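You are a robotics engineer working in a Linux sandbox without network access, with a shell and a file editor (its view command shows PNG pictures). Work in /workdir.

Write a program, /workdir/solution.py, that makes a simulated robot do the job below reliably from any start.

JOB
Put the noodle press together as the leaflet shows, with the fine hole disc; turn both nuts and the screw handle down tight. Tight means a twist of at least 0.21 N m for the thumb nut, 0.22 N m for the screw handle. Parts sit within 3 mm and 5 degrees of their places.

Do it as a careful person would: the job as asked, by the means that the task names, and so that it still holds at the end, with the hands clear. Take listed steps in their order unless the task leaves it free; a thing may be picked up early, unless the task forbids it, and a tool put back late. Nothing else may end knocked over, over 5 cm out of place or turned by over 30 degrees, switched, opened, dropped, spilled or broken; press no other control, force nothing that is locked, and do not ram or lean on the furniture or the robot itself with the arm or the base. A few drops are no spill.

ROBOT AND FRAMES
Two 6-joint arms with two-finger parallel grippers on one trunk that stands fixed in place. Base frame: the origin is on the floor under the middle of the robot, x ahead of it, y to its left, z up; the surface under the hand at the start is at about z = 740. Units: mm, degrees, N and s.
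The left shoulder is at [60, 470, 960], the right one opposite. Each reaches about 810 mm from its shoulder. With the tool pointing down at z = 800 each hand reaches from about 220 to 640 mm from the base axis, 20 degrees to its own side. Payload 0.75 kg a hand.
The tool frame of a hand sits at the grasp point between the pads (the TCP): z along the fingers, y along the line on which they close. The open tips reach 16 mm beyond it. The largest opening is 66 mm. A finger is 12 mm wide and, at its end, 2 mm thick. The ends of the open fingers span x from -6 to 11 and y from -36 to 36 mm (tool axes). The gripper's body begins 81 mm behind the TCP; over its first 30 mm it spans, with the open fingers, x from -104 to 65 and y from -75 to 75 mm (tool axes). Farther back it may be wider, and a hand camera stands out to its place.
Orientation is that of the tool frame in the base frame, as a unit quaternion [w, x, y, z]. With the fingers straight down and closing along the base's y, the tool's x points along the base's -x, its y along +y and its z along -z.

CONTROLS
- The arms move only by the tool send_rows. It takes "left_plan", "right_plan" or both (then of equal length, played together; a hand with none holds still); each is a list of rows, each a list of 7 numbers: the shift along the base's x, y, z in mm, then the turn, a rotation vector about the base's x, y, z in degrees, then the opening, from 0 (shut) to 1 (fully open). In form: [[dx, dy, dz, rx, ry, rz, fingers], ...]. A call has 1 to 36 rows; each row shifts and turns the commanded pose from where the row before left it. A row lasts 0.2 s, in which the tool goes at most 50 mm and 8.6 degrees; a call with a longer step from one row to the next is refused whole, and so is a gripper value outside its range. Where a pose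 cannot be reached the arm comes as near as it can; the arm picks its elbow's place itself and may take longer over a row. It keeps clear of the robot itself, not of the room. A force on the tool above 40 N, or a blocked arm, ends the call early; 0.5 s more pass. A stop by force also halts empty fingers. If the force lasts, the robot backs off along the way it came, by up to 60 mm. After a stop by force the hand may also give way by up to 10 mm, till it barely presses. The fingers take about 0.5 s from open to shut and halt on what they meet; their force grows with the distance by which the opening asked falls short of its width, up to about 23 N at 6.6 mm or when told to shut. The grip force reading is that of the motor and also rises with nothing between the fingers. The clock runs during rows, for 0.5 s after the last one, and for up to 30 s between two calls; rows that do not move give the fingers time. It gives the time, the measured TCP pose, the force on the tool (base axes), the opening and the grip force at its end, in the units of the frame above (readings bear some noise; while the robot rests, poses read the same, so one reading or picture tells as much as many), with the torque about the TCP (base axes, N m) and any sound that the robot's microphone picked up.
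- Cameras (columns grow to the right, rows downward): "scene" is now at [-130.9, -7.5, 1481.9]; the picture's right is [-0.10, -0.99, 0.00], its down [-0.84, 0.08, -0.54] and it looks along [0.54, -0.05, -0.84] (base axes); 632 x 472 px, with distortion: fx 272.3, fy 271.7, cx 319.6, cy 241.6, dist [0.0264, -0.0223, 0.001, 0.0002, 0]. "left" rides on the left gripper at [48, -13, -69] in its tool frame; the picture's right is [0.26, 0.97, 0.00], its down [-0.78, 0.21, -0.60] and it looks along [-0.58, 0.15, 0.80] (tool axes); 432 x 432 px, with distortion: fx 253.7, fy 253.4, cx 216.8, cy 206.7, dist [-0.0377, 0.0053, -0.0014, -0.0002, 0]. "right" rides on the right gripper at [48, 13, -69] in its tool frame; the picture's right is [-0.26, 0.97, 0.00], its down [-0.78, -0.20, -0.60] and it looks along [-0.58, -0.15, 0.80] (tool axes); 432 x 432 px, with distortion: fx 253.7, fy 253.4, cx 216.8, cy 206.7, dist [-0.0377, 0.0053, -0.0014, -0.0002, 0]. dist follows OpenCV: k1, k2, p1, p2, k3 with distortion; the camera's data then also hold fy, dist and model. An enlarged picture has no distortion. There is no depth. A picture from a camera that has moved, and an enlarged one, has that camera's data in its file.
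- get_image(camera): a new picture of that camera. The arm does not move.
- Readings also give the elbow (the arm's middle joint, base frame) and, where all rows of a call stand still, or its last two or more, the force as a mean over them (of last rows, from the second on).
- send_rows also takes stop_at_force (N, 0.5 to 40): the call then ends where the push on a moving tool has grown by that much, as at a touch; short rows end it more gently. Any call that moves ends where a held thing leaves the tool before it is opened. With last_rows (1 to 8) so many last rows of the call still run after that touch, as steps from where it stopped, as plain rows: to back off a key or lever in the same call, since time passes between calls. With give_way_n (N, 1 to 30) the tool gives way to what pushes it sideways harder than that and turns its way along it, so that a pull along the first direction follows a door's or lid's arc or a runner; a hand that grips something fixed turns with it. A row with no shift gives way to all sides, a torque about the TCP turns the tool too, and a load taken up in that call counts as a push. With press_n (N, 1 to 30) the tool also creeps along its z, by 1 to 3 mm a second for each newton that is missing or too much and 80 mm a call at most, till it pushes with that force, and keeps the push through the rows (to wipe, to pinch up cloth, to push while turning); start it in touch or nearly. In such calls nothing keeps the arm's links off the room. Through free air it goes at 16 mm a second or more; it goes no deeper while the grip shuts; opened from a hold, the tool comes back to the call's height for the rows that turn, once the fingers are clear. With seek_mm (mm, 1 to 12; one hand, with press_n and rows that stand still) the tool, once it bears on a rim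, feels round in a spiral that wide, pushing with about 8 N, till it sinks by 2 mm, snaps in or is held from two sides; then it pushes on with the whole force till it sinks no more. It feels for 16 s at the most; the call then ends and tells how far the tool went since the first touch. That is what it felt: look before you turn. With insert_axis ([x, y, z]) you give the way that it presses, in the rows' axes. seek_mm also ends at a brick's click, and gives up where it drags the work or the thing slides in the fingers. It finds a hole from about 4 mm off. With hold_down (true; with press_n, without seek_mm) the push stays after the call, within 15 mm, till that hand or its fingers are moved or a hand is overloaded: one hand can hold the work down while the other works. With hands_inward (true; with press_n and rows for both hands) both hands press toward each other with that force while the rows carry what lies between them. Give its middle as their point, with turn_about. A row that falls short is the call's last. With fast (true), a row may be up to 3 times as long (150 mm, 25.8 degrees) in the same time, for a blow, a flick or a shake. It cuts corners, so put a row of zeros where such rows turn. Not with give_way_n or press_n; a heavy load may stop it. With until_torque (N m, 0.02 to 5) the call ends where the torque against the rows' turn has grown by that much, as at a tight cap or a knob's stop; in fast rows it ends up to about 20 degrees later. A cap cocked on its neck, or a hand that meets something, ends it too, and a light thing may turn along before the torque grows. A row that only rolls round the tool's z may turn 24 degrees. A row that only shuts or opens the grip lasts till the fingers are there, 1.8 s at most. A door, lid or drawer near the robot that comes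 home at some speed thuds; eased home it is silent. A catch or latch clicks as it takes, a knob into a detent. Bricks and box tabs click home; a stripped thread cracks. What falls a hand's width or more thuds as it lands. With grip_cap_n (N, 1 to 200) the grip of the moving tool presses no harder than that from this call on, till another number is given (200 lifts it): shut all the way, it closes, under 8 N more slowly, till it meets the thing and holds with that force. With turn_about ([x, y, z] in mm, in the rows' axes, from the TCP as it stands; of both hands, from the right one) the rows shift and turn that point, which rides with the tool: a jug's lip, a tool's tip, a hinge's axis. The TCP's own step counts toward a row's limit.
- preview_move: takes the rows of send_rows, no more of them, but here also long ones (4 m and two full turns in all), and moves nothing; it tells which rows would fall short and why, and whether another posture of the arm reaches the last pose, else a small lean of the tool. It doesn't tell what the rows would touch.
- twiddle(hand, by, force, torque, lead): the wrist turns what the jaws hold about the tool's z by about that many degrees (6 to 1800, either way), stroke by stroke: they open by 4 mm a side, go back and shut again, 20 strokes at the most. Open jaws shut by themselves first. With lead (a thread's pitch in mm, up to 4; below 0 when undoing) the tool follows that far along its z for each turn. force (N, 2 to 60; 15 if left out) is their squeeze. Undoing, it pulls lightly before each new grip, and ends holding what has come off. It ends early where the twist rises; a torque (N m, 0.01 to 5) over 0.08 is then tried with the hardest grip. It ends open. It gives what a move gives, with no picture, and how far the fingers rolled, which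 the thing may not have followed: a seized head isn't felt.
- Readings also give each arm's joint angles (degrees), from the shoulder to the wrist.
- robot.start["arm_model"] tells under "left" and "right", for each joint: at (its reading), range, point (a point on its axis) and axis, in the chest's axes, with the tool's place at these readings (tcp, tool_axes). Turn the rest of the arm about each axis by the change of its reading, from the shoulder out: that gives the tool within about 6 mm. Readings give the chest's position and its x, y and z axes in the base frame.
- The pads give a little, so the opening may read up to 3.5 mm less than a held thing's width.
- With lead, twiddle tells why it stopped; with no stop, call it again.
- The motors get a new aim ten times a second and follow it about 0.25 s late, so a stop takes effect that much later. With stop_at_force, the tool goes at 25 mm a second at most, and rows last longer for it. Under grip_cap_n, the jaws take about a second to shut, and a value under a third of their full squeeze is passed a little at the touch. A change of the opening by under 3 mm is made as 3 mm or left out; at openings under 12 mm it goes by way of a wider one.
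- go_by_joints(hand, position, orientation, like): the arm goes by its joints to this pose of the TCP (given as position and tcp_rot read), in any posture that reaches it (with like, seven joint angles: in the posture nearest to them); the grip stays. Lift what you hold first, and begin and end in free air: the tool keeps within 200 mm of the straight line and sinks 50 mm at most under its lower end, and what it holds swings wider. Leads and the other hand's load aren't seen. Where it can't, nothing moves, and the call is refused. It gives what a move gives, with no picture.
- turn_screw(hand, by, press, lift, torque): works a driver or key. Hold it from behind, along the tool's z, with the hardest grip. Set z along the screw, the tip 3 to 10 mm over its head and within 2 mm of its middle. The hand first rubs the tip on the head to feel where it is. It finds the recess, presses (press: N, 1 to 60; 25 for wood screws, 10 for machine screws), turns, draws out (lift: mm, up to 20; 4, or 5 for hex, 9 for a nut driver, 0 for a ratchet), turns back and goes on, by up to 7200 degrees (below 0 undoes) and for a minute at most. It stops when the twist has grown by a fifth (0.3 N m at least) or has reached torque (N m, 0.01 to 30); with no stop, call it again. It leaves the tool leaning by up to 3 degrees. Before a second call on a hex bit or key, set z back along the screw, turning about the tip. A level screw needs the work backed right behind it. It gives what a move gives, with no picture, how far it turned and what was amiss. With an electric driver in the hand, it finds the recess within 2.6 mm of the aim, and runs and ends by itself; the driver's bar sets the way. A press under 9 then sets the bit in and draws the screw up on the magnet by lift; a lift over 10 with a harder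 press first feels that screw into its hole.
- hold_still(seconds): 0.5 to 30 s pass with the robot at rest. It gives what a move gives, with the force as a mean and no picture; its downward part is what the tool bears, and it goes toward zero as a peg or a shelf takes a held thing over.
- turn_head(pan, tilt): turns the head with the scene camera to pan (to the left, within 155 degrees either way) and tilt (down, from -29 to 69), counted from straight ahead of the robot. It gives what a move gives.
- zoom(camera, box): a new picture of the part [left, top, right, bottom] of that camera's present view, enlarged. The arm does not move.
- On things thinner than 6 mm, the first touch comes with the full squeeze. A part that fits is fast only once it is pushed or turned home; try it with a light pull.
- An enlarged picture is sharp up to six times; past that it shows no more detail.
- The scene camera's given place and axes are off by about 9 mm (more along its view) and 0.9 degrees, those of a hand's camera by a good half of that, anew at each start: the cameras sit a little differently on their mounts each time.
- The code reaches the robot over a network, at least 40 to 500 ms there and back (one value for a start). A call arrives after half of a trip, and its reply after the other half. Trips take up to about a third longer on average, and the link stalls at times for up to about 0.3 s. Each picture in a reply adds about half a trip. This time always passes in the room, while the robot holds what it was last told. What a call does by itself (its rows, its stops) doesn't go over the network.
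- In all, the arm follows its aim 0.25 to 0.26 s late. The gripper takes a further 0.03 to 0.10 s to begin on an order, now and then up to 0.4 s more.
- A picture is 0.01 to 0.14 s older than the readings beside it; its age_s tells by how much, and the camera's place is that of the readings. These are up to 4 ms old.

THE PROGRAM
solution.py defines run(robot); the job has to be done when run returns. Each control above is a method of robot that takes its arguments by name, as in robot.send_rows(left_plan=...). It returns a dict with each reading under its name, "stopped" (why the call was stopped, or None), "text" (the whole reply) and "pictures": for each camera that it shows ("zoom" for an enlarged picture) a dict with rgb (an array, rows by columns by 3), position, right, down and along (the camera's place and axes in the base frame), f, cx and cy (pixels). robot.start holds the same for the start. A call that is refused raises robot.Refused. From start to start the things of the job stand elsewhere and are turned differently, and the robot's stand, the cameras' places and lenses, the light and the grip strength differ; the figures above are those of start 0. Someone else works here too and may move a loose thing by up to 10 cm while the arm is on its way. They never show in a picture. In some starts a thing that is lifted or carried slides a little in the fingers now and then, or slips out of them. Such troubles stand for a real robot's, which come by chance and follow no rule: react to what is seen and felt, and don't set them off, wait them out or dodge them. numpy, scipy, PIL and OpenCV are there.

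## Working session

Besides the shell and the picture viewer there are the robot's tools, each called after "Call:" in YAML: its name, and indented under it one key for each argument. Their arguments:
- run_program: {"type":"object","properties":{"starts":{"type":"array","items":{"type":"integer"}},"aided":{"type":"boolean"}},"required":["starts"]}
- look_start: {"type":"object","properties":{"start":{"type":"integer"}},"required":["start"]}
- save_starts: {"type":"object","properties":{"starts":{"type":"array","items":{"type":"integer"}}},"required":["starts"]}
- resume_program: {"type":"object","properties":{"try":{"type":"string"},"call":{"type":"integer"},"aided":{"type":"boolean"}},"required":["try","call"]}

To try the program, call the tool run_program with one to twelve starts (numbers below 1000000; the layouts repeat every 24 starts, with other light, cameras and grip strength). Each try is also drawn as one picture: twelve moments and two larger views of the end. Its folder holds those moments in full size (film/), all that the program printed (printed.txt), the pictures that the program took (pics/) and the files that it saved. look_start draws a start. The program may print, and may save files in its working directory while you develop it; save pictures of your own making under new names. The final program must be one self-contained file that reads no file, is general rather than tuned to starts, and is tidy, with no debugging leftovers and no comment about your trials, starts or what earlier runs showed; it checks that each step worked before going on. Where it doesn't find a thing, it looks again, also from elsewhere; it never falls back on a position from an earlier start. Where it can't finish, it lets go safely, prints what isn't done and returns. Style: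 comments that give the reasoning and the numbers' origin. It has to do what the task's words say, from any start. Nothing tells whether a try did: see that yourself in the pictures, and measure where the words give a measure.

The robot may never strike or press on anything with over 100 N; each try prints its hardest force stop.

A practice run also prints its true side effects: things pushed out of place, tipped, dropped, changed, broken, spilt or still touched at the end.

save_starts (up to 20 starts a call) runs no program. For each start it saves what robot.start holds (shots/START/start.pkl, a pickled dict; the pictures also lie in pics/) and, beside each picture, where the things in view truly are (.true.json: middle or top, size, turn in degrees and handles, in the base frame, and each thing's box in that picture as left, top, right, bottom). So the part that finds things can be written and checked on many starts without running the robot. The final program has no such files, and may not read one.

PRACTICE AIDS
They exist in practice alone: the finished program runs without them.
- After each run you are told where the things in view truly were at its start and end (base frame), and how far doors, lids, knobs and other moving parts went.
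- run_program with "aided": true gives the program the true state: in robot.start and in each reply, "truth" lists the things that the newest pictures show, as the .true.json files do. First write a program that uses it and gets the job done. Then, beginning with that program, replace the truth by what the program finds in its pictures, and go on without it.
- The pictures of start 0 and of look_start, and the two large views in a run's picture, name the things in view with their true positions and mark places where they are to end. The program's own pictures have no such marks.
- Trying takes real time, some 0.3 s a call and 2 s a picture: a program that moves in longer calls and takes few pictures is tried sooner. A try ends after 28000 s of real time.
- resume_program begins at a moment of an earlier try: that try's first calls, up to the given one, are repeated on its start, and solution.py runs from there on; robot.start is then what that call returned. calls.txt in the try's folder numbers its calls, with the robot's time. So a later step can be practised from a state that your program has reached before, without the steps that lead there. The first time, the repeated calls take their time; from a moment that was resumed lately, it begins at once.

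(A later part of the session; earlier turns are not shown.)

```bash
cd /workdir; cat src/85_plan*
```

```text
# ---------------------------------------------------------------- where to take a thing, and how to get it to its place

# hold is the tool's pose in the thing's frame. A plumb grip is one by which the wrist can screw the thing home;
# a backward one is left along the fingers, as there is no room above it.
Grip = collections.namedtuple("Grip", "hold width opening cost plumb backward", defaults=[False])
Move = collections.namedtuple("Move", "cost thing arm grip seat")
HOVER = 6.0  # the height over a rim from which a thing is lowered


def aimed(point, depth, tilt=0.0, lean=0.0, x=2.0):
    """The tool pose that has a point so deep between the fingers, tilted about the line on which they close
    and leaning across it. The pads' middle is 2 mm to the tool's +x."""
    turn = rot((lean, 0, 0)) @ rot((0, 180 - tilt, 0))
    return pose(point - turn @ (x, 0, TIP - depth), turn)


def grips(point, depth, width, opening, most, lean=0.0, base=pose(), cost=0.0, plumb=False):
    """Grips at every tilt up to most. Tilting keeps the pads flat on upright walls, and adds to the reach."""
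    return [Grip(base @ aimed(point, depth, tilt, lean), width, opening, cost + (tilt / 30) ** 2, plumb)
            for tilt in (*range(-50, 41, 10), 45, 50, 55) if abs(tilt) <= most]


def on_screw(x, z, yaw):
    """Frames at a point of the lying screw, in which a grip comes down on either flat side of the handle."""
    return [pose((x, 0, z), (side, 0, 0)) @ spun(yaw + turn) for side in (90, -90) for turn in (0, 180)]


GRIPS = {
    # The dish is too wide, so it is pinched by its wall. It hangs level when the fingers lean out with the
    # wall's inner side, by 21 degrees.
    DISH: grips((0, 46, 11.5), 6.5, 3.5, 12, 50, -21) + grips((0, -46, 11.5), 6.5, 3.5, 12, 50, 21),
    DISC: grips((0, 0, 2), 4, 51, WIDEST, 50),
    BARREL: grips((0, 0, 44), 9, 50, WIDEST, 55),
    PISTON: grips((0, 0, 65), 9, 17.8, 40, 55),
    # Far away, the bar can only be had by its round boss, with the fingers pointing outward.
    BAR: [grip for x in (0, -25, 25, -50, 50) for grip in grips((x, 0, 8.5), 4.5, 30, 44, 40, cost=abs(x) / 12)]
         + [grip for yaw in range(30, 151, 20) for grip in grips((0, 0, 20), 2, 28, 42, 40, base=spun(yaw), cost=6)],
    NUT: [Grip(aimed((0, 0, 10), 4.5, x=0), 29.7, 46, 0, True), *grips((0, 0, 10), 4.5, 29.7, 46, 55)],
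    # The screw can swing between fingers that hold its handle by the ends. By its shank, or by one half of
    # the handle, it is only carried.
    SCREW: [grip for base in on_screw(0, 90, 90) for grip in grips((0, 0, 0), 6.5, 62, WIDEST, 30, base=base, plumb=True)]
           + [grip for base in on_screw(0, 44, 90) for grip in grips((0, 0, 0), 7, 12, 30, 55, base=base)]
           + [grip for base in on_screw(-21, 90, 0) + on_screw(21, 90, 0)
              for grip in grips((0, 0, 0), 5.5, 18, 34, 55, base=base, cost=3)],
}


def spins(kind):
    """The turns about its own axis that leave a thing looking the same."""
    return range(0, 360, kind.period or 10)


def way_out(tool, backward=False):
    """The steepest direction in which the fingers leave a thing without brushing it, or else straight back."""
    return -tool[:3, 2] if backward else unit(UP - tool[:3, 1] * tool[2, 1])


def released(grip):
    """The opening that lets go."""
    return min(grip.width + 12, grip.opening)


class Seat(collections.namedtuple("Seat", "parent local gate lift drop sideways plumb", defaults=(0, 35, 0, 0, False))):
    """Where a thing is to go: a pose on a parent (None for the table). Over that, in mm: gate is the rim that
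    it has to pass, lift the height over the rim from which the hand first looks, and drop where it is let go.
    sideways is how far it has to come in from the side."""

    @property
    def place(self):
        return self.local if self.parent is None else self.parent.place @ self.local

    def turned(self, kind, angle):
        middle = apply(self.local, (0, 0, kind.shape.middle[2]))
        return self._replace(local=turned_about(self.local, middle, angle * UP))

    def way(self, hold):
        """The tool's poses on the way in; the last but one hovers over the rim."""
        place = self.place
        tool = place @ hold
        way = [shifted(tool, (self.gate + HOVER) * UP), shifted(tool, self.drop * UP)]
        if self.sideways:
            side = self.parent.place[:3, 1]
            side = self.sideways * side * np.sign(side @ (tool - place)[:3, 3]) + 6 * UP
            way = [shifted(way[0], side), shifted(way[0], side / 3)] + way
        return [shifted(way[0], self.lift * UP)] + way


def in_line(held):
    """Whether a screw with this pose in the tool's frame points along the fingers."""
    return norm(swing(-held[:3, 2], UP)) < 5


def folding(arm, frame, held, obstacles):
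    """The strain and the tool's poses of swinging the screw upright between the fingers, which hold it by the ends
    of its handle. Its shank goes under the cross bar's edge, and the hand rises round that edge."""
    def at(angle, clear=0.0, back=0.0):
        along = rot(angle * np.cross(UP, out)) @ UP
        across = np.cross(np.cross(UP, out), along)
        # The shank, of radius 6, bears on the edge 18 mm from its tip.
        return pose(edge + (72 + back) * along + (6 + clear) * across - turn @ apply(held, HANDLE), turn)

    shank, options = -held[:3, 2], []
    start = np.degrees(np.arctan2(abs(shank[0]), shank[2]))
    for side in (1, -1):
        out, edge = side * frame.place[:3, 1], apply(frame.place, (0, side * 15, BAR_SEAT))
        turn = rot((0, 0, bearing(out * np.sign(shank[0])))) @ rot((0, 180, 0))
        way = [at(start, 10, 40), at(start, 10), *map(at, np.linspace(start, 0, int(start / 6) + 2)), at(0, 10), at(0, 10, 60)]
        options.append((arm.strain([way[0], *way[1::3]], obstacles), way))
    return min(options, key=rating)


class Planner:
    """Chooses hand, grip and turn for taking one thing somewhere. others are the kinds and poses of the rest."""

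    def __init__(self, rig, thing, others=None):
        self.rig, self.thing, self.kind = rig, thing, thing.kind
        self.others = rig.layout(but=[thing]) if others is None else others
        self.obstacles = Obstacles(self.others)
        self.grips = sorted(GRIPS[self.kind], key=lambda grip: grip.cost)
        self._takes = {}

    def take(self, arm, grip, place):
        """The least strain with which this grip takes the thing from a place, and the grip so turned."""
        key = arm, id(grip), place.tobytes()
        if key not in self._takes:
            base = self.rig.ground(apply(place, [self.kind.shape.middle]), stands=False)[0]
            # The tips stay off the ground, at the cost of a shallower grip. Only for a disc they go right down.
            floor, shallow = (TABLE + base, 8) if self.kind is DISC else (TABLE + base + 1.5, 3)
            options = [(np.inf, None)]
            for backward in (False, True):
                for spin in spins(self.kind):
                    tool = place @ spun(spin) @ grip.hold
                    sunk = max(0, floor - lowest_tip(tool, grip.opening))
                    if tool[2, 2] < -0.45 and sunk < shallow:
                        tool = shifted(tool, sunk * UP)
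                        way = [shifted(tool, by * way_out(tool, backward)) for by in (60, 25, 4 if base else 0)]
                        cost = arm.strain(way, self.obstacles, grip.opening, least=1 if base else 3)
                        # Fingers that close on a slope roll a lying thing away.
                        options.append((cost + sunk / 2 + 5 * abs(tool[2, 1]),
                                        grip._replace(hold=inv(place) @ tool, backward=backward)))
                self._takes[key] = min(options, key=rating)
                if self._takes[key][1]:
                    break
        return self._takes[key]

    def options(self, arms, place=None):
        """Cost, hand and grip for each way to take the thing: from a place, or as it is now."""
        holder = self.thing.parent
        if place is None and holder in self.rig.arms:
            return [(0.0, holder, holder.hold)] * (holder in arms)
        place = self.thing.place if place is None else place
        takes = ((arm, *self.take(arm, grip, place)) for grip in self.grips for arm in arms)
        return ((cost + grip.cost, arm, grip) for arm, cost, grip in takes if grip)

    def takers(self):
        return [arm for arm in self.rig.arms if any(self.options([arm]))]

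    def strain(self, arm, grip, seat):
        """The strain of taking the thing, so held, down to the seat just as that is turned."""
        way = seat.way(grip.hold)
        way[-1] = shifted(way[-1], (3 if seat.parent else 7) * UP)  # at the very end the fingers may touch
        back = [shifted(way[-1], by * way_out(way[-1], True)) for by in (20, 45) if seat.sideways]
        # Beside the ring there is just room for the shut fingers; as they open, one may brush it.
        cost = arm.strain(way + back, self.obstacles, grip.width if seat.sideways else released(grip), least=1)
        if np.isfinite(cost):
            # Up to the seat itself, the thing needs room of its own.
            load = [moved_balls(tool @ inv(grip.hold), self.kind.balls) for tool in way[:-2 if seat.parent else None]]
            if self.obstacles.room(np.vstack(load), table=False) > (4 if seat.parent else 18):
                return cost
        return np.inf

    def put(self, arm, grip, seat):
        """The least strain with which the thing, so held, goes to the seat, and the seat so turned."""
        if seat.plumb and not grip.plumb:
            return np.inf, None
        if seat.plumb and self.kind is SCREW and not in_line(inv(grip.hold)):
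            cost = folding(arm, seat.parent, inv(grip.hold), self.obstacles)[0]
            return cost, seat if np.isfinite(cost) else None
        angles = spins(self.kind) if seat.parent and self.kind is not SCREW else range(0, 360, 20)
        seats = [seat.turned(self.kind, angle) for angle in angles]
        return min([(np.inf, None), *((self.strain(arm, grip, seat), seat) for seat in seats)], key=rating)

    def putters(self, seat, arms):
        return [arm for arm in arms if any(self.put(arm, grip, seat)[1] for grip in self.grips)]

    def direct(self, seat, arms, place=None):
        """The best move straight to the seat; None if there is none."""
        best = None
        for cost, arm, grip in self.options(arms, place):
            if best and grip.cost > best.cost:
                break
            if not best or cost < best.cost:
                more, turned = self.put(arm, grip, seat)
                if turned and (not best or cost + more < best.cost):
                    best = Move(cost + more, self.thing, arm, grip, turned)
        return best

    def aside(self, toward, onward):
        """The best move to a free spot on the table, near one of these arms. onward tells what it would cost
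        to go on from a pose there, or None if that pose will not do."""
        def beyond(point, arms):
            return min(max(norm((point - arm.link.shoulder)[:2]) - 470, 0) for arm in arms)

        def promise(spot):
            room = self.obstacles.room(np.array([[*spot, radius]]), table=False, enough=60)
            return np.inf if room < 15 else (1.5 * beyond(spot, toward) + beyond(spot, takers) - 2 * room
                                             + 0.1 * norm(spot - self.thing.middle))

        takers = self.takers()
        if not takers:
            return None
        lying = self.kind.lying(0, 0)
        lying = shifted(lying, -apply(lying, self.kind.shape.middle) * (1, 1, 0))
        radius = np.ptp(apply(lying, self.kind.balls[:, :3])[:, :2], axis=0).min() / 2
        spots = grid(np.arange(self.rig.near + 30 + radius, 600, 35), np.arange(-560, 561, 35), [TABLE + 10])
        moves = []
        for spot in sorted(spots, key=promise)[:90]:
            seat = Seat(None, shifted(lying, spot * (1, 1, 0)))
            # A first guess at the turn spares most of the search for a move.
            move = any(onward(seat.turned(self.kind, angle).place) is not None
                       for angle in range(0, max(self.kind.period, 1), 60)) and self.direct(seat, takers)
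            if move and apply(move.seat.place, self.kind.balls[:, :3])[:, 0].min() > self.rig.near + 20:
                more = onward(move.seat.place)
                moves += [] if more is None else [move._replace(cost=move.cost + more)]
            if len(moves) == 3:
                break
        return min(moves, key=lambda move: move.cost, default=None)

    def route(self, seat, arms):
        """The move to the seat, or else one to a spot from which another hand or grip gets the thing there."""
        def onward(place):
            move = self.direct(seat, putters, place)
            return move and move.cost

        move = self.direct(seat, arms)
        if move:
            return move
        putters = self.putters(seat, arms)
        return self.aside(putters, onward) if putters else None


def make_room(rig, thing, seat, arms, movable):
    """A move that takes away one of the movable parts, if that part keeps the thing from its seat."""
    def distance(other):
        return min(norm((other.middle - point)[:2]) for point in (thing.middle, seat.place[:3, 3]))

    for other in sorted((other for other in movable if distance(other) < 220), key=distance):
        rest = rig.layout(but=[thing, other])
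        if Planner(rig, thing, rest).route(seat, arms):
            def onward(place):
                middle = apply(place, other.shape.middle)
                return 0 if min(norm((middle - point)[:2]) for point in (thing.middle, seat.place[:3, 3])) > 220 else None

            move = Planner(rig, other).aside(rig.arms, onward)
            if move:
                return move
    return None


# ---------------------------------------------------------------- bringing the frame within reach

# path holds the frame's poses; in_way the loose parts that lie on it.
Haul = collections.namedtuple("Haul", "cost arm post path in_way hold")
PINCH = 96.0  # where a post is pinched: just over the bridge, as low as the fingers get


def workable(arm, frame, margin=0.0):
    """Whether this arm's wrist gets upright over both studs and over the screw, even margin mm farther out."""
    for point in ((0, 0, BOSS_TOP + 115), (-STUD, 0, STUD_TOP + 42), (STUD, 0, STUD_TOP + 42)):
        point = apply(frame, point)
        out = unit((point - arm.link.shoulder) * (1, 1, 0))
        q = arm.solve(pose(point + margin * out, rot((0, 0, bearing(out))) @ rot((0, 180, 0))))
        if q is None or spare(q) < 3:
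            return False
    return True


def towed(frame, post, step):
    """The frame's pose after one post is pulled by a small step. It trails like a cart, held back by the friction
    under its base, which on average acts 62 mm from the middle."""
    across = np.cross(UP, frame[:3, 0]) * post
    turn = np.degrees(across @ step / (62 ** 2 + post ** 2))
    return shifted(turned_about(frame, apply(frame, (post, 0, 0)), turn * UP), step)


def hauls(rig, arm, frame, movable):
    """All pulls on a post, straight or curved, that make the frame workable for this arm and keep it off what
    must stay; each as short as can be, and also drawn out by 4, 8 and 12 cm."""
    base = np.c_[grid(np.linspace(-85, 85, 9), np.linspace(-55, 55, 6), [8]), np.full(54, 10)]
    fixed = Obstacles(rig.layout(but=[thing for thing in rig.things if thing.root is frame or thing in movable]))
    loose = {thing: Obstacles([(thing.kind, thing.place)]) for thing in movable}
    at_start = fixed.room(moved_balls(frame.place, base), table=False)
    for post, aside, bend in itertools.product((-STUD, STUD), range(-80, 81, 10), (0, -2, 2, -4, 4)):
        way = bearing(arm.link.shoulder - apply(frame.place, (post, 0, 0))) + aside
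        # A frame that is pushed by its rear post would jack-knife.
        pushed = max(0, 0.3 - np.sign(post) * np.cos(np.radians(way - yaw_of(frame.place))))
        path, overhang, beyond = [frame.place], 0, 0
        while len(path) < 42 and beyond <= 12:
            path = path + [towed(path[-1], post, 10 * rot((0, 0, way + bend * len(path)))[:, 0])]
            balls = moved_balls(path[-1], base)
            overhang = max(overhang, rig.near - balls[:, 0].min())  # a corner may stand out over the table's edge
            if fixed.room(balls, table=False) < min(at_start - 1 + len(path), 14) or overhang > 35:
                break
            if workable(arm, path[-1], 12):
                if beyond % 4 == 0:
                    lane = np.vstack([moved_balls(place, base) for place in path[::-3]])
                    in_way = [thing for thing in movable if loose[thing].room(lane, table=False) < 15]
                    cost = len(path) / 8 + len(in_way) + 4 * pushed + overhang / 15 + abs(bend) / 6
                    yield Haul(cost, arm, post, path, in_way, None)
                beyond += 1


def layout_after(rig, frame, place, but=()):
    """The kinds and poses of the things, with the frame and what it bears moved to a place."""
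    move = place @ inv(frame.place)
    return [(thing.kind, move @ thing.place if thing.root is frame else thing.place)
            for thing in rig.things if thing not in but]


def pinches(rig, haul, frame):
    """The same haul with its best hold on the post, as the tool's pose at the start; None if there is none."""
    arm, best = haul.arm, None
    poses = [haul.path[k] for k in (0, len(haul.path) // 2, -1)]
    posts = [apply(place, (haul.post, 0, PINCH)) for place in poses]
    pull = unit(posts[-1] - posts[0])
    scenes = [Obstacles(layout_after(rig, frame, place, haul.in_way)) for place in poses]
    for yaw, tilt in itertools.product(range(0, 360, 15), (-55, -45, 35, 45, 55)):
        tool = upright(*posts[0], yaw) @ aimed((0, 0, 0), 11, tilt)
        # Pulled along the line on which the fingers close, the post cannot creep out between them.
        cost = haul.cost + 3 * (1 - (tool[:3, 1] @ pull) ** 2)
        if best is None or cost < best.cost:
            for post, scene in zip(posts, scenes):
                there = shifted(tool, post - posts[0])
                cost += arm.strain([shifted(there, by * way_off(tool)) for by in (40, 20, 0)], scene, 36) / 3
                if np.isinf(cost):
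                    break
            if cost < (best.cost if best else np.inf):
                best = haul._replace(cost=cost, hold=tool)
    return best


def way_off(tool):
    """The direction in which tilted fingers leave an upright post."""
    return unit(unit(-tool[:3, 2] * (1, 1, 0)) + 0.4 * UP)


def choice_of_hauls(rig, arm, frame, movable):
    """The hauls that this arm can pinch, the easiest first, and of those that end alike only one."""
    ends = []
    for haul in sorted(hauls(rig, arm, frame, movable), key=rating)[:250]:
        if all(norm(gap(haul.path[-1], end) * (1, 1, 0, 0, 0, 2.5)) > 35 for end in ends):
            haul = pinches(rig, haul, frame)
            if haul:
                ends.append(haul.path[-1])
                # What the frame would shut in has to go first as well.
                shut_in = [thing for thing in movable if thing not in haul.in_way and not Planner(
                    rig, thing, layout_after(rig, frame, haul.path[-1], [thing, *haul.in_way])).takers()]
                yield haul._replace(in_way=haul.in_way + shut_in)


def out_of_way(rig, frame, haul, thing):
    """A move that takes a part off the frame's path, to where the hauling arm gets at it afterwards."""
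    def onward(place):
        if lane.room(moved_balls(place, thing.kind.balls), table=False) > 25:
            for grip in later.grips:
                cost = later.take(haul.arm, grip, place)[0] + grip.cost
                if np.isfinite(cost):
                    return cost
        return None

    lane = Obstacles([(FRAME, place) for place in haul.path[::-2]])
    later = Planner(rig, thing, layout_after(rig, frame, haul.path[-1], [thing]))
    return Planner(rig, thing).aside([haul.arm], onward)
```

```bash
cd /workdir; cat src/87_handle* src/88_thread*
```

```text
# ---------------------------------------------------------------- taking and putting

def approach(rig, arm, thing, grip):
    """Brings the open fingers round a thing, looking again as they come nearer."""
    def over(height):
        tool = thing.place @ grip.hold
        return shifted(tool, height * way_out(tool, grip.backward))

    rig.travel(arm, arm.reach(over(60)))
    rig.confirm(arm.camera, thing)
    arm.glide(over(30), 12)
    rig.confirm(arm.camera, thing)
    for _ in range(3):
        arm.settle(over(16), -10 * way_out(arm.place, grip.backward))
        rig.confirm(arm.camera, thing)
        if norm(gap(arm.place, over(16))[:2]) < 1:
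            break
    arm.glide(over(0), 5)


def holds(arm, width):
    """The pads give, so the opening reads up to 3.5 mm less than the width that they hold."""
    return max(width - 4.5, 0.4) < arm.reading("opening") < width + 2


def look_at_load(rig, arm):
    """Finds how the thing lies in the fingers. It may have slid along the pads, or swung between them."""
    thing = arm.load
    if not holds(arm, arm.held.width):
        rig.forget(thing)
        raise Trouble(f"the {thing.name} is no longer in the fingers")
    for doubt in (1, 4):
        thing.loosen([doubt, 0.2, doubt, doubt, 2 * doubt, doubt / 2], arm.place)
        if rig.look(arm.camera, thing):
            return
    view, pads = arm.camera.shoot(), apply(arm.place, (2, 0, 9))
    doubt, blockers = np.diag(np.square([4, 4, 4, 5, 5, 5])), rig.blockers(view, thing)
    starts = [turned_about(thing.place, pads, angle * arm.place[:3, 1]) for angle in range(-90, 91, 10)]
    fits = [locate(view, thing.shape, start, doubt, blockers) for start in starts]
    # A pose in which little of the thing shows fits too easily.
    best = max(fits, key=lambda fit: fit.merit * (fit.count > 0.4 * max(other.count for other in fits)))
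    if best.merit < 0.5:
        raise Trouble(f"the {thing.name} is not as it should be in the fingers")
    thing.put(arm, best.place, [3, 1, 3, 2, 4, 2], arm.place)
    rig.observe(view, thing, start=best.place)


def as_planned(arm, hold):
    """Whether the held thing lies within 4 mm and 8 degrees of this hold."""
    return norm(gap(arm.load.place @ hold, arm.place) * (1, 1, 1, 0.5, 0.5, 0.5)) < 4


def pick(rig, arm, thing, grip):
    if arm.load is thing:
        return
    rig.park(rig.other(arm))
    arm.grip(grip.opening)
    approach(rig, arm, thing, grip)
    if thing.kind is DISC and hole_count(arm.camera.shoot(thing.outline), thing) < FEW_HOLES:
        raise WrongDisc("that is not the fine hole disc")
    if lowest_tip(arm.place, grip.opening) < TABLE + 1:
        arm.push(shifted(arm.place, -2.5 * UP))
    arm.grip(0)
    if not holds(arm, grip.width):
        raise Trouble(f"the fingers missed the {thing.name}")
    # Closing draws the thing to the middle between the fingers.
    thing.put(arm, thing.place, [1, 1.5, 1, 2, 2, 1], arm.place)
    arm.load, arm.held, thing.raised, thing.refuted = thing, grip, 0.0, []
    arm.relax()
    arm.glide(shifted(arm.place, (HOVER if grip.backward else 25) * UP), 6)
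    look_at_load(rig, arm)


def let_go(arm, parent, place, sigma):
    """Opens the fingers; the thing is then taken to lie at that place."""
    arm.relax()
    arm.load.put(parent, place, sigma)
    arm.load = None
    arm.grip(released(arm.held))


def misfit(thing, seat):
    """How far a thing is from its seat: sideways, in height, and in tilt."""
    off = inv(seat.place) @ thing.place
    return norm(off[:2, 3]), off[2, 3], tilt_of(off)


def seated(thing, seat):
    aside, height, tilt = misfit(thing, seat)
    return thing.parent is seat.parent and aside < 3 and abs(height) < 3 and tilt < 4


def inspect(rig, arm, thing, doubt, views=1):
    """Finds how a thing sits on the frame, in so many pictures from farther off and from different sides."""
    frame, seen = thing.root, 0
    rig.park(rig.other(arm))
    for rolls in ((-30, 0, 30), (-150, -120, 120, 150), (-90, -60, 60, 90)):
        q = rig.vantage(arm, thing.outline, 230, rolls, but=thing)
        if q is not None and seen < views:
            rig.travel(arm, q)
            arm.grip(WIDEST)
            rig.confirm(arm.camera, frame)
            thing.loosen(np.multiply(doubt, not seen))
            seen += thing in rig.look(arm.camera, frame, thing, points=thing.outline)
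    if not seen:
        rig.forget(thing)
        raise Trouble(f"the {thing.name} is not where it was put")


def lay_down(rig, arm, seat):
    """Puts the held thing on the table."""
    thing = arm.load
    rig.travel(arm, arm.reach(seat.way(inv(thing.local))[0]))
    look_at_load(rig, arm)
    _, hover, down = seat.way(inv(thing.local))
    arm.glide(hover, 8)
    for depth in (4, 9):
        if arm.push(shifted(down, -depth * UP))[2] < -2.5:
            break
    if misfit(thing, seat)[1] > 8:
        raise Trouble(f"something lies where the {thing.name} was to go")
    let_go(arm, None, shifted(seat.place, gap(seat.place, thing.place)[:3] * (1, 1, 0)), flat(3, 3))
    arm.glide(shifted(arm.place, 30 * way_out(arm.place)), 8)
    rig.confirm(arm.camera, thing)


def set_down(rig, arm):
    """Lowers what the hand holds, however that hangs, on the freest spot within reach, till it touches."""
    thing, obstacles = arm.load, rig.obstacles(arm)
    spots = grid(np.arange(rig.near + 90, 600, 35), np.arange(-560, 561, 35), [TABLE + 10])
    for spot in sorted(spots, key=lambda spot: -obstacles.room(np.array([[*spot, 0]]), table=False, enough=130)):
        for roll in (0, 90, -90):
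            tool = upright(*spot, bearing(spot - arm.link.shoulder) + roll) @ aimed((0, 0, 0), 0)
            height = min(apply(tool @ thing.local, thing.kind.balls[:, :3])[:, 2].min(), lowest_tip(tool, WIDEST))
            way = [shifted(tool, (TABLE + by - height) * UP) for by in (70, *range(20, -21, -5))]
            if np.isfinite(arm.strain([way[0], way[4]], obstacles)):
                rig.travel(arm, arm.reach(way[0]))
                for tool in way[1:]:
                    if arm.push(tool, 5)[2] < -5:
                        break
                let_go(arm, None, thing.place, flat(10, 10))
                arm.glide(way[0], 8)
                rig.forget(thing)
                return
    raise Trouble(f"there is no room to put the {thing.name} down")


def bring(rig, arm, seat):
    """Carries the held thing to just over the rim of its seat."""
    def way():
        return seat.way(inv(arm.load.local))

    hold = inv(arm.load.local)
    rig.travel(arm, arm.reach(way()[0]))
    look_at_load(rig, arm)
    if not as_planned(arm, hold) and np.isinf(Planner(rig, arm.load).strain(arm, arm.hold, seat)):
        raise Trouble(f"the {arm.load.name} has slid in the fingers")
    for k in range(1, len(way()) - 1):
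        rig.confirm(arm.camera, seat.parent.root)
        arm.glide(way()[k], 10)
    rig.confirm(arm.camera, seat.parent.root)


def line_up(rig, arm, seat, within):
    """Brings the held thing to rest over the rim, true to a picture that shows it together with its seat."""
    def hover():
        return seat.way(inv(thing.local))[-2]

    thing = arm.load
    # What counts is the part of it that meets the rim: for the bar, that is its two ends.
    rim = [(-STUD, 0, 0), (STUD, 0, 0)] if thing.kind is BAR else [(0, 0, 0)]
    for _ in range(5):
        arm.settle(hover(), within=min(within, 0.7))
        thing.loosen([0.3, 0.1, 0.3, 0.2, 0.5, 0.2], arm.place)
        points = np.r_[thing.outline, thing.outline - (HOVER + 12) * UP, [seat.place[:3, 3]]]
        if thing not in rig.look(arm.camera, seat.parent, thing, points=points):
            look_at_load(rig, arm)
        off = apply(thing.place, rim) - apply(hover() @ thing.local, rim)
        if np.linalg.norm(off[:, :2], axis=1).max() < within:
            break


def lower(rig, arm, seat, within):
    """Lowers the held thing into its seat. Where it is caught on the rim, it is lifted and lined up again."""
    def height():
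        return (arm.place - seat.way(inv(arm.load.local))[-1])[2, 3]

    for _ in range(4):
        line_up(rig, arm, seat, within)
        start, depth = arm.place, height()
        # The joints are soft, about 0.6 N a millimetre, so a few millimetres beyond a touch press but lightly.
        for down in [down for down in (HOVER + 7, HOVER + 12) if down < depth] + [depth + (0 if seat.drop else 2)]:
            short = arm.push(shifted(start, -down * UP))
            if short[2] < -9:
                break
        if height() < 4.5:
            return
        arm.push(start)
    raise Trouble(f"the {arm.load.name} does not go in")


def insert(rig, arm, seat, within):
    """Lowers the held thing, which is over the rim of its seat, lets go and sees how it sits."""
    thing = arm.load
    lower(rig, arm, seat, within)
    if seat.plumb:
        # A nut or the screw stays on the start of its thread, with the fingers round it.
        let_go(arm, seat.parent, thing.place, [1.5, 1.5, 2, 3, 3, 0.5])
    elif seat.sideways:
        let_go(arm, seat.parent, seat.place, flat(2, 0.5))
        arm.glide(shifted(arm.place, 45 * way_out(arm.place, True)), 5)
    else:
        let_go(arm, seat.parent, seat.place, [1.5, 1.5, 2, 3, 3, 0.5])
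        arm.glide(shifted(arm.place, 25 * way_out(arm.place)), 6)
        rig.confirm(arm.camera, thing.root)
        if not (rig.look(arm.camera, thing) and seated(thing, seat)):
            inspect(rig, arm, thing, [2, 2, 3, 4, 4, 1])


def centre(rig, arm, dish, seat, within, allowed):
    """Nothing guides the dish to the middle of the base, and it may shift as the fingers open. So it is measured
    from two sides, and taken again till it lies within allowed, which grows with each try."""
    for allowed in (*np.linspace(allowed, 2.4, 4), np.inf):
        inspect(rig, arm, dish, flat(2.5), views=2)
        options = list(Planner(rig, dish).options(rig.arms)) if allowed < misfit(dish, seat)[0] < 20 else []
        if not options:
            return
        _, arm, grip = min(options, key=rating)
        pick(rig, arm, dish, grip)
        insert(rig, arm, seat.turned(DISH, yaw_of(dish.place) - yaw_of(seat.place)), within)


def drag(rig, frame, haul):
    """Pinches a post and pulls the frame along its path, leg by leg."""
    def post(place):
        return apply(place, (haul.post, 0, PINCH))

    def before(distance):
        return shifted(haul.hold, post(frame.place) - post(haul.path[0]) + distance * way_off(haul.hold))

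    arm = haul.arm
    rig.park(rig.other(arm))
    arm.grip(36)
    rig.travel(arm, arm.reach(before(55)))
    rig.confirm(arm.camera, frame)
    arm.settle(before(25), -10 * way_off(haul.hold))
    rig.confirm(arm.camera, frame)
    arm.glide(before(0), 5)
    try:
        arm.grip(0)
        if not holds(arm, 14):
            raise Trouble("the fingers missed the post")
        start, lag = shifted(arm.place, -post(frame.place)), np.zeros(3)
        for place in [*haul.path[2:-1:2], *haul.path[-1:] * 4]:
            was = arm.place
            # The soft arm trails its command by up to 3 cm under this load; each leg allows for the last one's lag.
            lag = arm.push(shifted(start, post(place) + lag), 5) * (1, 1, 0)
            frame.local = towed(frame.place, haul.post, gap(was, arm.place)[:3] * (1, 1, 0))
            frame.loosen([3, 3, 1, 1, 1, 3])
            rig.confirm(arm.camera, frame)
            if not holds(arm, 14) or tilt_of(frame.place) > 6 or norm(lag) > 45:
                raise Trouble("the frame does not follow")
            if workable(arm, frame.place, 10) and norm(post(frame.place) - post(haul.path[-1])) < 8:
                break
    finally:
        arm.relax()
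        arm.grip(36)
        arm.glide(shifted(arm.place, 45 * way_off(haul.hold)), 8)
        frame.put(None, FRAME.lying(*frame.place[:2, 3], yaw_of(frame.place)), flat(4, 3))
    rig.confirm(arm.camera, frame)
# ---------------------------------------------------------------- screwing home

# grip is how the fingers take it from above, lift how far they rise to go back round it, and tight the twist asked for.
Thread = collections.namedtuple("Thread", "pitch grip lift tight")
THREADS = {NUT: Thread(1.25, GRIPS[NUT][0]._replace(opening=42), 0, 0.21),
           SCREW: Thread(1.75, Grip(aimed(HANDLE, 6, x=0), 18, 38, 0, True), 24, 0.22)}
ROLL = 158.0  # how far the wrist is turned either way


def fold(rig, arm, frame):
    """Swings the held screw in line with the fingers."""
    screw = arm.load
    for _ in range(3):
        if in_line(screw.local):
            return
        strain, way = folding(arm, frame, screw.local, rig.obstacles(arm))
        if np.isinf(strain):
            break
        rig.travel(arm, arm.reach(way[0]))
        look_at_load(rig, arm)
        rig.confirm(arm.camera, frame)
        way = folding(arm, frame, screw.local, rig.obstacles(arm))[1]
        arm.glide(way[1], 8)
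        try:
            arm.follow([arm.reach(tool, arm.goal) for tool in way[2:-2]], learn=0)
        finally:
            arm.glide(way[-2], 5)
        handle = apply(screw.place, HANDLE)
        screw.put(arm, turned_about(screw.place, handle, swing(screw.place[:3, 2], UP)), [1.5, 0.5, 1, 1, 4, 1],
                  pose(handle, arm.place[:3, :3]))
        arm.glide(way[-1], 10)
        look_at_load(rig, arm)
    if not in_line(screw.local):
        raise Trouble("the screw does not swing upright in the fingers")


def over_thread(arm, thing):
    """The tool's pose for a stroke: upright over the thing, with the wrist wound back as far as it can be."""
    tool = thing.place @ THREADS[thing.kind].grip.hold
    tool = turned_about(tool, tool[:3, 3], swing(tool[:3, 2], -UP))
    q = arm.link.inverse(tool)
    if q is None:
        raise Trouble(f"the {arm.hand} hand does not reach the {thing.name}")
    # The handle can be taken again after each half turn, a nut at any turn.
    room = q[5] - arm.errors[5] + ROLL
    return tool @ spun(-room + (room % 180 if thing.kind is SCREW else 0))


def look_at_thread(rig, arm, thing, seat):
    thing.loosen([0.4, 0.4, 1, 0.5, 0.5, 5])
    return thing in rig.look(arm.camera, seat.parent, thing, points=np.r_[thing.outline, [seat.place[:3, 3]]])


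def take_again(rig, arm, thing, seat):
    """Winds the open hand back and shuts it on the thing."""
    thread = THREADS[thing.kind]
    if norm(gap(arm.place, over_thread(arm, thing))[:2]) > 12:
        rig.travel(arm, arm.reach(shifted(over_thread(arm, thing), 45 * UP)))
        rig.confirm(arm.camera, seat.parent)
    else:
        if thread.lift:
            arm.glide(shifted(arm.place, thread.lift * UP), 10)
        arm.roll(arm.reach(over_thread(arm, thing))[5], fast=True)
    arm.grip(thread.grip.opening)
    seen = look_at_thread(rig, arm, thing, seat)
    # The joints sag and creep, so the hand is set right for each stroke.
    tool = over_thread(arm, thing)
    if gap(tool, arm.place)[2] > 12:
        if norm(gap(arm.place, tool)[:2]) > 2:
            arm.settle(shifted(tool, 22 * UP), within=1.0)
        arm.glide(tool, 6)
    if norm(gap(arm.place, tool) * (1, 1, 0.4, 0.5, 0.5, 0.1)) > (3 if thread.lift else 1.5):
        arm.settle(tool, within=1.0)
    arm.rest()
    arm.grip(0)
    if not holds(arm, thread.grip.width):
        if not seen:
            rig.forget(thing)
        raise Trouble(f"the fingers missed the {thing.name} on its thread")


def tighten(arm, idle):
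    """Turns on by small steps, and gives the greatest twist beyond the idle one. At about 0.35 N m the pads slip
    and begin to creep off sideways, so it ends at 0.31, or as soon as the twist falls."""
    most = 0.0
    for _ in range(16):
        arm.follow([arm.goal + (0, 0, 0, 0, 0, turn) for turn in (1.5, 3)], learn=0)
        most = max(most, arm.twist - idle)
        if most > 0.31 or arm.twist - idle < most - 0.1:
            break
    arm.relax()
    return most


def screw_home(rig, arm, thing, seat):
    """Turns a thing that stands on its thread down, stroke by stroke, till it is tight."""
    thread, idle, twists = THREADS[thing.kind], [0.06], []
    rig.park(rig.other(arm))
    # A nut takes about 7 strokes, the screw 12. The twist is read to some 0.03 N m, hence the margin.
    for _ in range(24):
        take_again(rig, arm, thing, seat)
        # A stop takes a quarter of a second, so the last turns are made slowly.
        start = arm.q[5]
        near = misfit(thing, seat)[1] < thread.pitch * (ROLL - start) / 360 + 1.8
        if arm.roll(ROLL, learn=0, fast=not near, until_torque=0.1 if near else 0.2):
            twists.append(tighten(arm, np.median(idle)))
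        else:
            idle.append(arm.twist)
        turn = arm.q[5] - start
        thing.local = shifted(thing.local @ spun(-turn), -thread.pitch * turn / 360 * UP)
        arm.grip(thread.grip.opening)
        if max(twists, default=0) > thread.tight + 0.07 or len(twists) == 4:
            break
    arm.glide(shifted(arm.place, 30 * UP), 8)
    look_at_thread(rig, arm, thing, seat)
    if not seated(thing, seat):
        raise Trouble(f"the {thing.name} does not go down its thread")
    if max(twists, default=0) < thread.tight:
        raise Trouble(f"the {thing.name} is not tight")
```

```bash
cd /workdir; cat src/90_job*; cat dev/log.py
```

```text
# ---------------------------------------------------------------- the job

class Job:
    def __init__(self, robot):
        self.rig = Rig(robot)
        new = functools.partial(Thing, self.rig.belief)
        self.leaflet, self.frame, self.block = new(LEAFLET), new(FRAME), new(BLOCK)
        self.dish, self.barrel, self.piston, self.bar, self.screw = map(new, (DISH, BARREL, PISTON, BAR, SCREW))
        self.discs = [new(DISC, raised=STAND_TOP), new(DISC, raised=STAND_TOP)]
        self.nuts = [new(NUT, "first nut"), new(NUT, "second nut")]
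        # Large things are searched for first: a small one may fit a part of a large one.
        self.loose = [self.frame, self.bar, self.dish, self.screw, self.barrel, self.block, self.piston,
                      *self.discs, *self.nuts]
        self.done = []

    def pending(self):
        """The parts still to go on, in the leaflet's order, each with its seat and how closely it is lined up
        (a third of its play)."""
        frame = self.frame
        steps = [(self.dish, Seat(frame, pose((0, 0, BASE_TOP)), lift=50, drop=0.5, sideways=92), 0.8),
                 (self.discs[0], Seat(frame, pose((0, 0, LEDGE)), 15, 60, drop=17), 0.8),
                 (self.barrel, Seat(frame, pose((0, 0, LEDGE + 3)), 12, 50), 1.0),
                 (self.piston, Seat(self.barrel, pose(), 60, 25), 0.6),
                 (self.bar, Seat(frame, pose((0, 0, BAR_SEAT)), 30, 20), 0.7),
                 # The nuts and the screw slide on freely; only their last 7 and 10 mm are turned.
                 (self.nuts[0], Seat(frame, pose((-STUD, 0, NUT_SEAT)), 16, 12, drop=7, plumb=True), 0.6),
                 (self.nuts[1], Seat(frame, pose((STUD, 0, NUT_SEAT)), 16, 12, drop=7, plumb=True), 0.6),
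                 (self.screw, Seat(frame, pose((0, 0, BOSS_TOP - 57)), 57, 10, drop=10, plumb=True), 0.8)]
        return [step for step in steps if step[0] not in self.done]

    # ---- looking

    def overview(self):
        return self.rig.head.panorama(np.r_[grid(*ZONE.T, (TABLE, TABLE + 100)), [[850, 0, TABLE + 290]]])

    def wake(self):
        """Finds the things, and how the arms and cameras truly stand to them."""
        rig = self.rig
        for arm in rig.arms:
            arm.follow(arm.eased([arm.goal, PARK]))
        view = self.overview()
        rig.discover(view, [self.leaflet], np.array([[560, -350], [900, 350]]))
        rig.discover(view, self.loose)
        rig.near = near_edge(view)
        self.discs.sort(key=lambda disc: -hole_count(view, disc) if disc in rig.things else -FEW_HOLES)
        for arm in rig.arms:
            with contextlib.suppress(Trouble):  # every later picture adds to the calibration, too
                self.calibrate(arm)
        for disc in [disc for disc in self.discs if disc in rig.things]:
            stand = Thing(rig.belief, STAND)
            stand.put(None, STAND.lying(*disc.place[:2, 3]), flat(2))
            rig.things.append(stand)

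    def calibrate(self, arm):
        """Ties the hand's camera to its fingers, and both to the table, by pictures from several poses."""
        rig = self.rig
        rig.park(rig.other(arm))
        rig.travel(arm, np.array([-35 * np.sign(arm.link.shoulder[1]), -10, 100, 0, 90, 0]))
        for opening in (10, 33, WIDEST):
            arm.grip(opening)
            rig.observe(View(arm.camera.enlarge((40, 90), (382, 432)), arm.camera), arm)
        for rolls in ((-30, 0, 30), (-120, -90, 90, 120)) if self.frame in rig.things else ():
            q = rig.vantage(arm, apply(self.frame.place, [(0, 0, 80)]), 330, rolls, but=self.frame)
            if q is not None:
                rig.travel(arm, q)
                view = arm.camera.shoot()
                for thing in sorted(rig.things, key=lambda thing: thing is not self.frame):
                    if arm.camera.sees(thing.outline)[1].mean() > 0.7:
                        rig.observe(view, thing)

    def survey(self):
        """Checks where everything stands, since someone may have moved it, and searches for what is missing."""
        def in_doubt(thing):
            if thing not in rig.things:
                return True
            thing.loosen(flat(0.7, 0.5))
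            whole = len(Trace(view, thing.shape, thing.place, whole=True))
            return not rig.observe(view, thing) and rig.shown(view, thing) > 0.6 * whole

        rig = self.rig
        for arm in rig.arms:
            rig.park(arm)
        view = self.overview()
        self.frame.refuted = []  # nothing else can be mistaken for it
        rig.discover(view, [thing for thing in self.loose if thing.parent is None and in_doubt(thing)])
        if self.frame not in rig.things:
            self.sweep(self.frame, 420)
        rig.ghosts = []

    def look_from_afar(self, points, distance):
        """A picture of these points from the nearer free hand that gets a sight of them; None if neither does."""
        rig = self.rig
        for arm in sorted(rig.arms, key=lambda arm: norm(points[0] - arm.link.shoulder)):
            q = None if arm.load else rig.vantage(arm, points, distance)
            if q is not None:
                rig.park(rig.other(arm))
                rig.travel(arm, q)
                arm.grip(WIDEST)
                return arm.camera.shoot()
        return None

    def sweep(self, thing, distance=300):
        """Searches the table with the hands' cameras, beginning where the thing was last."""
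        spots = [thing.middle * (1, 1, 0) + TABLE * UP, *grid((330, 480, 630), range(-450, 451, 180), [TABLE])]
        for spot in sorted(spots, key=lambda spot: norm(spot - thing.middle)):
            view = self.look_from_afar(spot + ring_of(40, 15), distance)
            if view:
                self.rig.discover(view, [thing])
            if thing in self.rig.things:
                return
        raise Trouble(f"the {thing.name} is not to be found")

    def seek(self, thing, seat):
        """Finds a part that the scene camera does not show on the table: it may have dropped into its seat."""
        rig, last = self.rig, thing.place
        if norm(gap(last, seat.place)[:2]) < 60:
            place = shifted(seat.turned(thing.kind, yaw_of(last) - yaw_of(seat.place)).place, seat.drop * seat.plumb * UP)
            view = self.look_from_afar(apply(place, thing.kind.balls[:, :3]), 230)
            if view and rig.observe(view, self.frame):
                thing.put(seat.parent, place, [3, 3, 4, 4, 4, 10])
                if rig.observe(view, thing, least=0.55):
                    rig.things.append(thing)
                    return
                thing.put(None, last, np.zeros(6))
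        self.sweep(thing)

    # ---- building

    def movable(self, but=None):
        return [thing for thing, _, _ in self.pending()
                if thing in self.rig.things and thing.parent is None and thing.kind is not DISC and thing is not but]

    def shift(self, move):
        pick(self.rig, move.arm, move.thing, move.grip)
        lay_down(self.rig, move.arm, move.seat)

    def able(self):
        return [arm for arm in self.rig.arms if workable(arm, self.frame.place)]

    def next_move(self, thing, seat):
        """The move that brings the thing to its seat or nearer to that; None if there is none."""
        arms = self.able() if seat.plumb else self.rig.arms
        return Planner(self.rig, thing).route(seat, arms) or make_room(self.rig, thing, seat, arms, self.movable(but=thing))

    def rehearse(self, haul=None):
        """Plans the rest of the job, after a haul if one is given, without moving. Gives the number of parts that
        would be left over and the cost of the moves up to there."""
        def suppose(move):
            move.thing.parent, move.thing.local = move.seat.parent, move.seat.local
            # Each time that a part is laid down is a risk, most of all for the thin disc.
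            costs.append(move.cost + (0 if move.seat.parent else 8 if move.thing.kind is DISC else 2))

        rig, steps, costs = self.rig, self.pending(), [haul.cost if haul else 0]
        saved = [(thing, thing.parent, thing.local) for thing in rig.things]
        try:
            for thing in haul.in_way if haul else ():
                move = out_of_way(rig, self.frame, haul, thing)
                if not move:
                    return len(steps), np.inf
                suppose(move)
            self.frame.local = haul.path[-1] if haul else self.frame.local
            for k, (thing, seat, _) in enumerate(steps):
                for _ in range(4 * (thing in rig.things)):
                    move = thing.parent is None and self.next_move(thing, seat)
                    if not move:
                        break
                    suppose(move)
                if thing in rig.things and thing.parent is None or seat.plumb and not self.able():
                    return len(steps) - k, sum(costs)
            return 0, sum(costs)
        finally:
            for thing, parent, local in saved:
                thing.parent, thing.local = parent, local

    def haul(self):
        """Pulls the frame elsewhere, after clearing its way, if the job cannot be finished where it stands and gets
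        farther there. Tells whether it did."""
        rig, best = self.rig, ((self.rehearse()[0], -np.inf), None)
        for arm in rig.arms if best[0][0] else ():
            whole = 0
            for haul in itertools.islice(choice_of_hauls(rig, arm, self.frame, self.movable()), 12):
                outcome = self.rehearse(haul)
                best, whole = min(best, (outcome, haul), key=rating), whole + (outcome[0] == 0)
                if whole == 2:
                    break
        haul = best[1]
        if haul:
            for thing in haul.in_way:
                move = out_of_way(rig, self.frame, haul, thing)
                if not move:
                    raise Trouble(f"the {thing.name} is in the frame's way")
                self.shift(move)
            self.doubt_dish()
            drag(rig, self.frame, haul)
        return bool(haul)

    def doubt_dish(self):
        """The dish stands loose on the base, so it is measured again whenever that may have shaken it."""
        self.done = [thing for thing in self.done if thing is not self.dish]

    def carry(self, move, within):
        """Takes a part to its seat."""
        rig, thing, arm = self.rig, move.thing, move.arm
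        pick(rig, arm, thing, move.grip)
        if thing is self.screw:
            fold(rig, arm, self.frame)
        if not as_planned(arm, move.grip.hold):
            move = Planner(rig, thing).direct(move.seat, [arm])
        if not move:
            raise Trouble(f"the {thing.name} does not get to its place as it lies in the fingers")
        bring(rig, arm, move.seat)
        insert(rig, arm, move.seat, within)

    def fetch(self, thing, seat, within):
        """Makes one move toward getting the thing into its seat; gives the arm that has put it there, if one has."""
        held = thing.parent in self.rig.arms
        # The frame is best pulled near while it is bare.
        if not held and not (self.done and self.able()) and self.haul():
            return None
        move = self.next_move(thing, seat)
        if move and move.seat.parent:
            self.carry(move, within)
            return move.arm
        if held and not (move and move.thing is thing):
            self.put_aside(thing.parent)
        elif move:
            self.shift(move)
        elif not self.haul():
            raise Trouble(f"neither hand gets the {thing.name} to its place")
        return None

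    def advance(self, thing, seat, within):
        """Gets on with one step; tells whether the thing is now in its seat, and tight if it screws."""
        def entered():
            """Whether the thing is in its seat, or lacks only being turned down or centred."""
            aside, _, tilt = misfit(thing, seat)
            nearly = seat.plumb and aside < 4 or seat.sideways and aside < 20 and tilt < 4
            return seated(thing, seat) or thing.parent is seat.parent and nearly

        rig = self.rig
        for arm in rig.arms:
            if arm.load not in (None, thing):
                self.put_aside(arm)
        if thing not in rig.things:
            self.seek(thing, seat)
        if not entered():
            arm = self.fetch(thing, seat, within)
            if arm is None:
                return False
            if not entered():
                raise Trouble(f"the {thing.name} does not sit right")
        elif seat.plumb and not self.able():
            if not self.haul():
                raise Trouble("the frame cannot be brought within reach")
            return False
        else:
            arm = min(self.able() or rig.arms, key=lambda arm: norm(self.frame.middle - arm.link.shoulder))
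        if seat.plumb:
            screw_home(rig, arm, thing, seat)
        elif seat.sideways:
            # Half of what is allowed, or three quarters once other parts are in the way of the hand.
            centre(rig, arm, thing, seat, within, 2.2 if self.done else 1.5)
        return seated(thing, seat)

    def build(self):
        """Works on the first step that is not done, till all are or one has gone wrong a dozen times."""
        mishaps = collections.Counter()
        for _ in range(70):
            if not self.pending():
                return
            thing, seat, within = self.pending()[0]
            try:
                self.recover(afresh=mishaps[thing] % 3 == 2)
                self.survey()
                if self.advance(thing, seat, within):
                    self.done.append(thing)
                    if thing is self.screw:
                        self.doubt_dish()
            except (Trouble, np.linalg.LinAlgError) as trouble:
                mishaps[thing] += 1
                if mishaps[thing] == 12:
                    raise Trouble(trouble) from trouble
                print(f"Trying again, as {trouble}.")
                for arm in self.rig.arms:
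                    arm.shunned = np.r_[arm.shunned, [arm.q]]
                if isinstance(trouble, WrongDisc):
                    self.discs.reverse()

    # ---- when something goes wrong

    def put_aside(self, arm):
        """Lays what a hand holds on a free spot, so that it can be taken afresh."""
        move = Planner(self.rig, arm.load).aside([arm], lambda place: 0)
        if move:
            with contextlib.suppress(Trouble):
                lay_down(self.rig, arm, move.seat)
        if arm.load:
            set_down(self.rig, arm)

    def recover(self, afresh):
        """After a mishap: opens the hands that hold nothing, and if asked, puts down what the others hold."""
        for arm in self.rig.arms:
            if arm.load and not holds(arm, arm.held.width):
                self.rig.forget(arm.load)
            if arm.load and afresh:
                self.put_aside(arm)
            elif not arm.load and arm.order == 0:
                arm.grip(min(arm.opening + 12, WIDEST))

    def leave(self):
        """Leaves the hands empty and clear."""
        for act in (lambda: self.recover(afresh=True), *(functools.partial(self.rig.park, arm) for arm in self.rig.arms)):
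            try:
                act()
            except Trouble as trouble:
                print(f"While clearing the hands: {trouble}.")


def run(robot):
    job = Job(robot)
    try:
        job.wake()
        job.build()
    except Trouble as trouble:
        print(f"Giving up, as {trouble}.")
    job.leave()
    undone = [thing.name for thing, _, _ in job.pending()]
    print("Not done: " + ", ".join(undone) if undone else "The press is put together, and the nuts and the screw are tight.")
# ======== DEV LOGGING ========
def _wrap(name,before=None,after=None,owner=None):
    G=globals(); f=getattr(owner,name) if owner else G[name]
    def g(*a,**k):
        if before: before(*a,**k)
        r=f(*a,**k)
        if after: after(r,*a,**k)
        return r
    setattr(owner,name,g) if owner else G.__setitem__(name,g)
def T(): return '[%d t=%.0f]'%(SPY.n,SPY.t)
def tr(thing): truth(thing.kind.name,'frame')
EV=[]
def ev(s): EV.append(s)
_wrap('pick',lambda rig,a,t,g:print(T(),'PICK',t.name,a.hand,'from',t.place[:3,3],'tilt %.0f'%tilt_of(t.place@g.hold@pose(turn=(180,0,0))),'w',g.width,'back',g.backward),
      lambda r,rig,a,t,g:print(T(),'  picked',a.reading('opening'),a.reading('finger_force'),'in hand',gap(inv(g.hold),t.local)))
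_wrap('lay_down',lambda rig,a,s:(print(T(),'LAY',a.load.name,s.place[:3,3]),ev('lay '+a.load.name)))
_wrap('set_down',lambda rig,a:(print(T(),'SETDOWN',a.load.name),ev('SETDOWN '+a.load.name)))
_wrap('bring',lambda rig,a,s:print(T(),'BRING',a.load.name))
_wrap('drag',lambda rig,f,h:(print(T(),'HAUL',h.arm.hand,h.post,len(h.path),gap(h.path[0],h.path[-1]),[t.name for t in h.in_way]),ev('haul %s %d'%(h.arm.hand,10*len(h.path)))),lambda r,rig,f,h:(print(T(),'  hauled',gap(h.path[-1],f.place)),truth('frame','dish')))
_wrap('line_up',None,lambda r,rig,arm,seat,w:print(T(),'  lined',gap(seat.way(inv(arm.load.local))[-2],arm.place)))
_wrap('push',None,lambda r,arm,*a,**k:print('    push short',r,arm.reading('ft_force')),Arm)
_wrap('let_go',lambda arm,parent,*a:print(T(),'  let go',arm.load.name,parent and (inv(parent.place)@arm.load.place)[:3,3],'tilt %.1f'%tilt_of(arm.load.place),'tool',parent and (inv(parent.place)@arm.place)[:3,3]))
def _insp(r,rig,arm,thing,*a,**k):
    print(T(),'  inspected',thing.name,thing.local[:3,3],'tilt %.1f'%tilt_of(thing.local),'world',gap(thing.root.place,thing.place)[:2]); tr(thing)
    ev('%s@%.1f'%(thing.name,norm(thing.local[:2,3])))
_wrap('inspect',None,_insp)
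_wrap('insert',None,lambda r,rig,arm,seat,w:print(T(),'  inserted'))
_wrap('take_again',None,lambda r,rig,arm,thing,seat:print(T(),'  stroke',thing.name,np.array(misfit(thing,seat)),'off',gap(arm.place,over_thread(arm,thing)),'open',arm.reading('opening'),arm.reading('finger_force')))
_tighten=tighten
def tighten(arm,idle):
    ser=[]; f=arm.follow
    def note():
        y=''
        if 'now' in SPY.__dict__ and os.environ.get('YAW','1'):
            SPY.zoom(camera=arm.hand,box=[100,150,330,380]); c=[t for t in SPY.now if t['name'] in('thumb nut','screw handle')]
            if c: y='/%.0f'%min(c,key=lambda t:norm((arm.place[:3,3]-t['centre'])[:2]))['yaw']
        ser.append('%.0f:%.2f%s'%(arm.q[5],arm.twist,y))
    def follow(*a,**k):
        r=f(*a,**k); note(); return r
    note(); arm.follow=follow
    try: r=_tighten(arm,idle)
    finally: del arm.follow
    note()
    print(T(),'  TWIST %.2f idle %.2f'%(r,idle),arm.reading('opening'),arm.reading('finger_force'),' '.join(ser)); ev('%.2f'%r)
    return r
_wrap('fold',None,lambda r,rig,arm,f:print(T(),'  folded %.1f'%norm(swing(-arm.load.local[:3,2],UP)),apply(arm.load.local,HANDLE)))
_wrap('advance',lambda job,thing,*a:checkpoint(job,thing.name),lambda r,job,thing,s,w:(print(T(),'ADVANCED',thing.name,r,np.array(misfit(thing,s))),r and ev('['+thing.name+']')),Job)
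_wrap('rehearse',None,lambda r,job,h=None:print('  rehearsed',h and (h.arm.hand,len(h.path)),r[0],'%.1f'%r[1]),Job)
_wrap('wake',None,lambda r,job:print(T(),'WOKE near',job.rig.near,'missing',[t.name for t in job.loose+[job.leaflet] if t not in job.rig.things]),Job)
_wrap('forget',lambda rig,t:print(T(),'  FORGET',t.name,t.place[:3,3]),None,Rig)
_wrap('back_out',lambda rig,a:(print(T(),'  BACK OUT'),ev('backout')),None,Rig)
_wrap('sweep',lambda job,t,*a:(print(T(),'  SWEEP',t.name),ev('sweep')),None,Job)
_wrap('put_aside',lambda job,a:print(T(),'  PUT ASIDE'),None,Job)
_ti=Trouble.__init__
def _trouble(self,*a):
    _ti(self,*a); print(T(),'TROUBLE',*a); ev('!%d %s'%(SPY.n,*a))
Trouble.__init__=_trouble
_hc=hole_count
def hole_count(*a):
    n=_hc(*a); print('    holes',n); return n
_init=Job.__init__
def _remember(job,robot):
    global JOB
    JOB=job; _init(job,robot)
Job.__init__=_remember
def _end(job):
    say('; '.join(EV)[-1500:])
    say(T(),'END cpu %.0f rss %d'%(time.process_time(),resource.getrusage(resource.RUSAGE_SELF).ru_maxrss/1024),'pending',[s[0].name for s in job.pending()])
_run=run
def run(robot):
    try: _run(spy(robot))
    except Exception:
        print(traceback.format_exc()); checkpoint(JOB,'CRASH'); raise
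    finally: _end(JOB)
def resume(robot,path):
    spy(robot); job=restore(path)
    def go():
        try: job.build()
        except Trouble as t: print('Giving up',t)
        job.leave()
    try: guarded(job,go)
    finally: _end(job)
```

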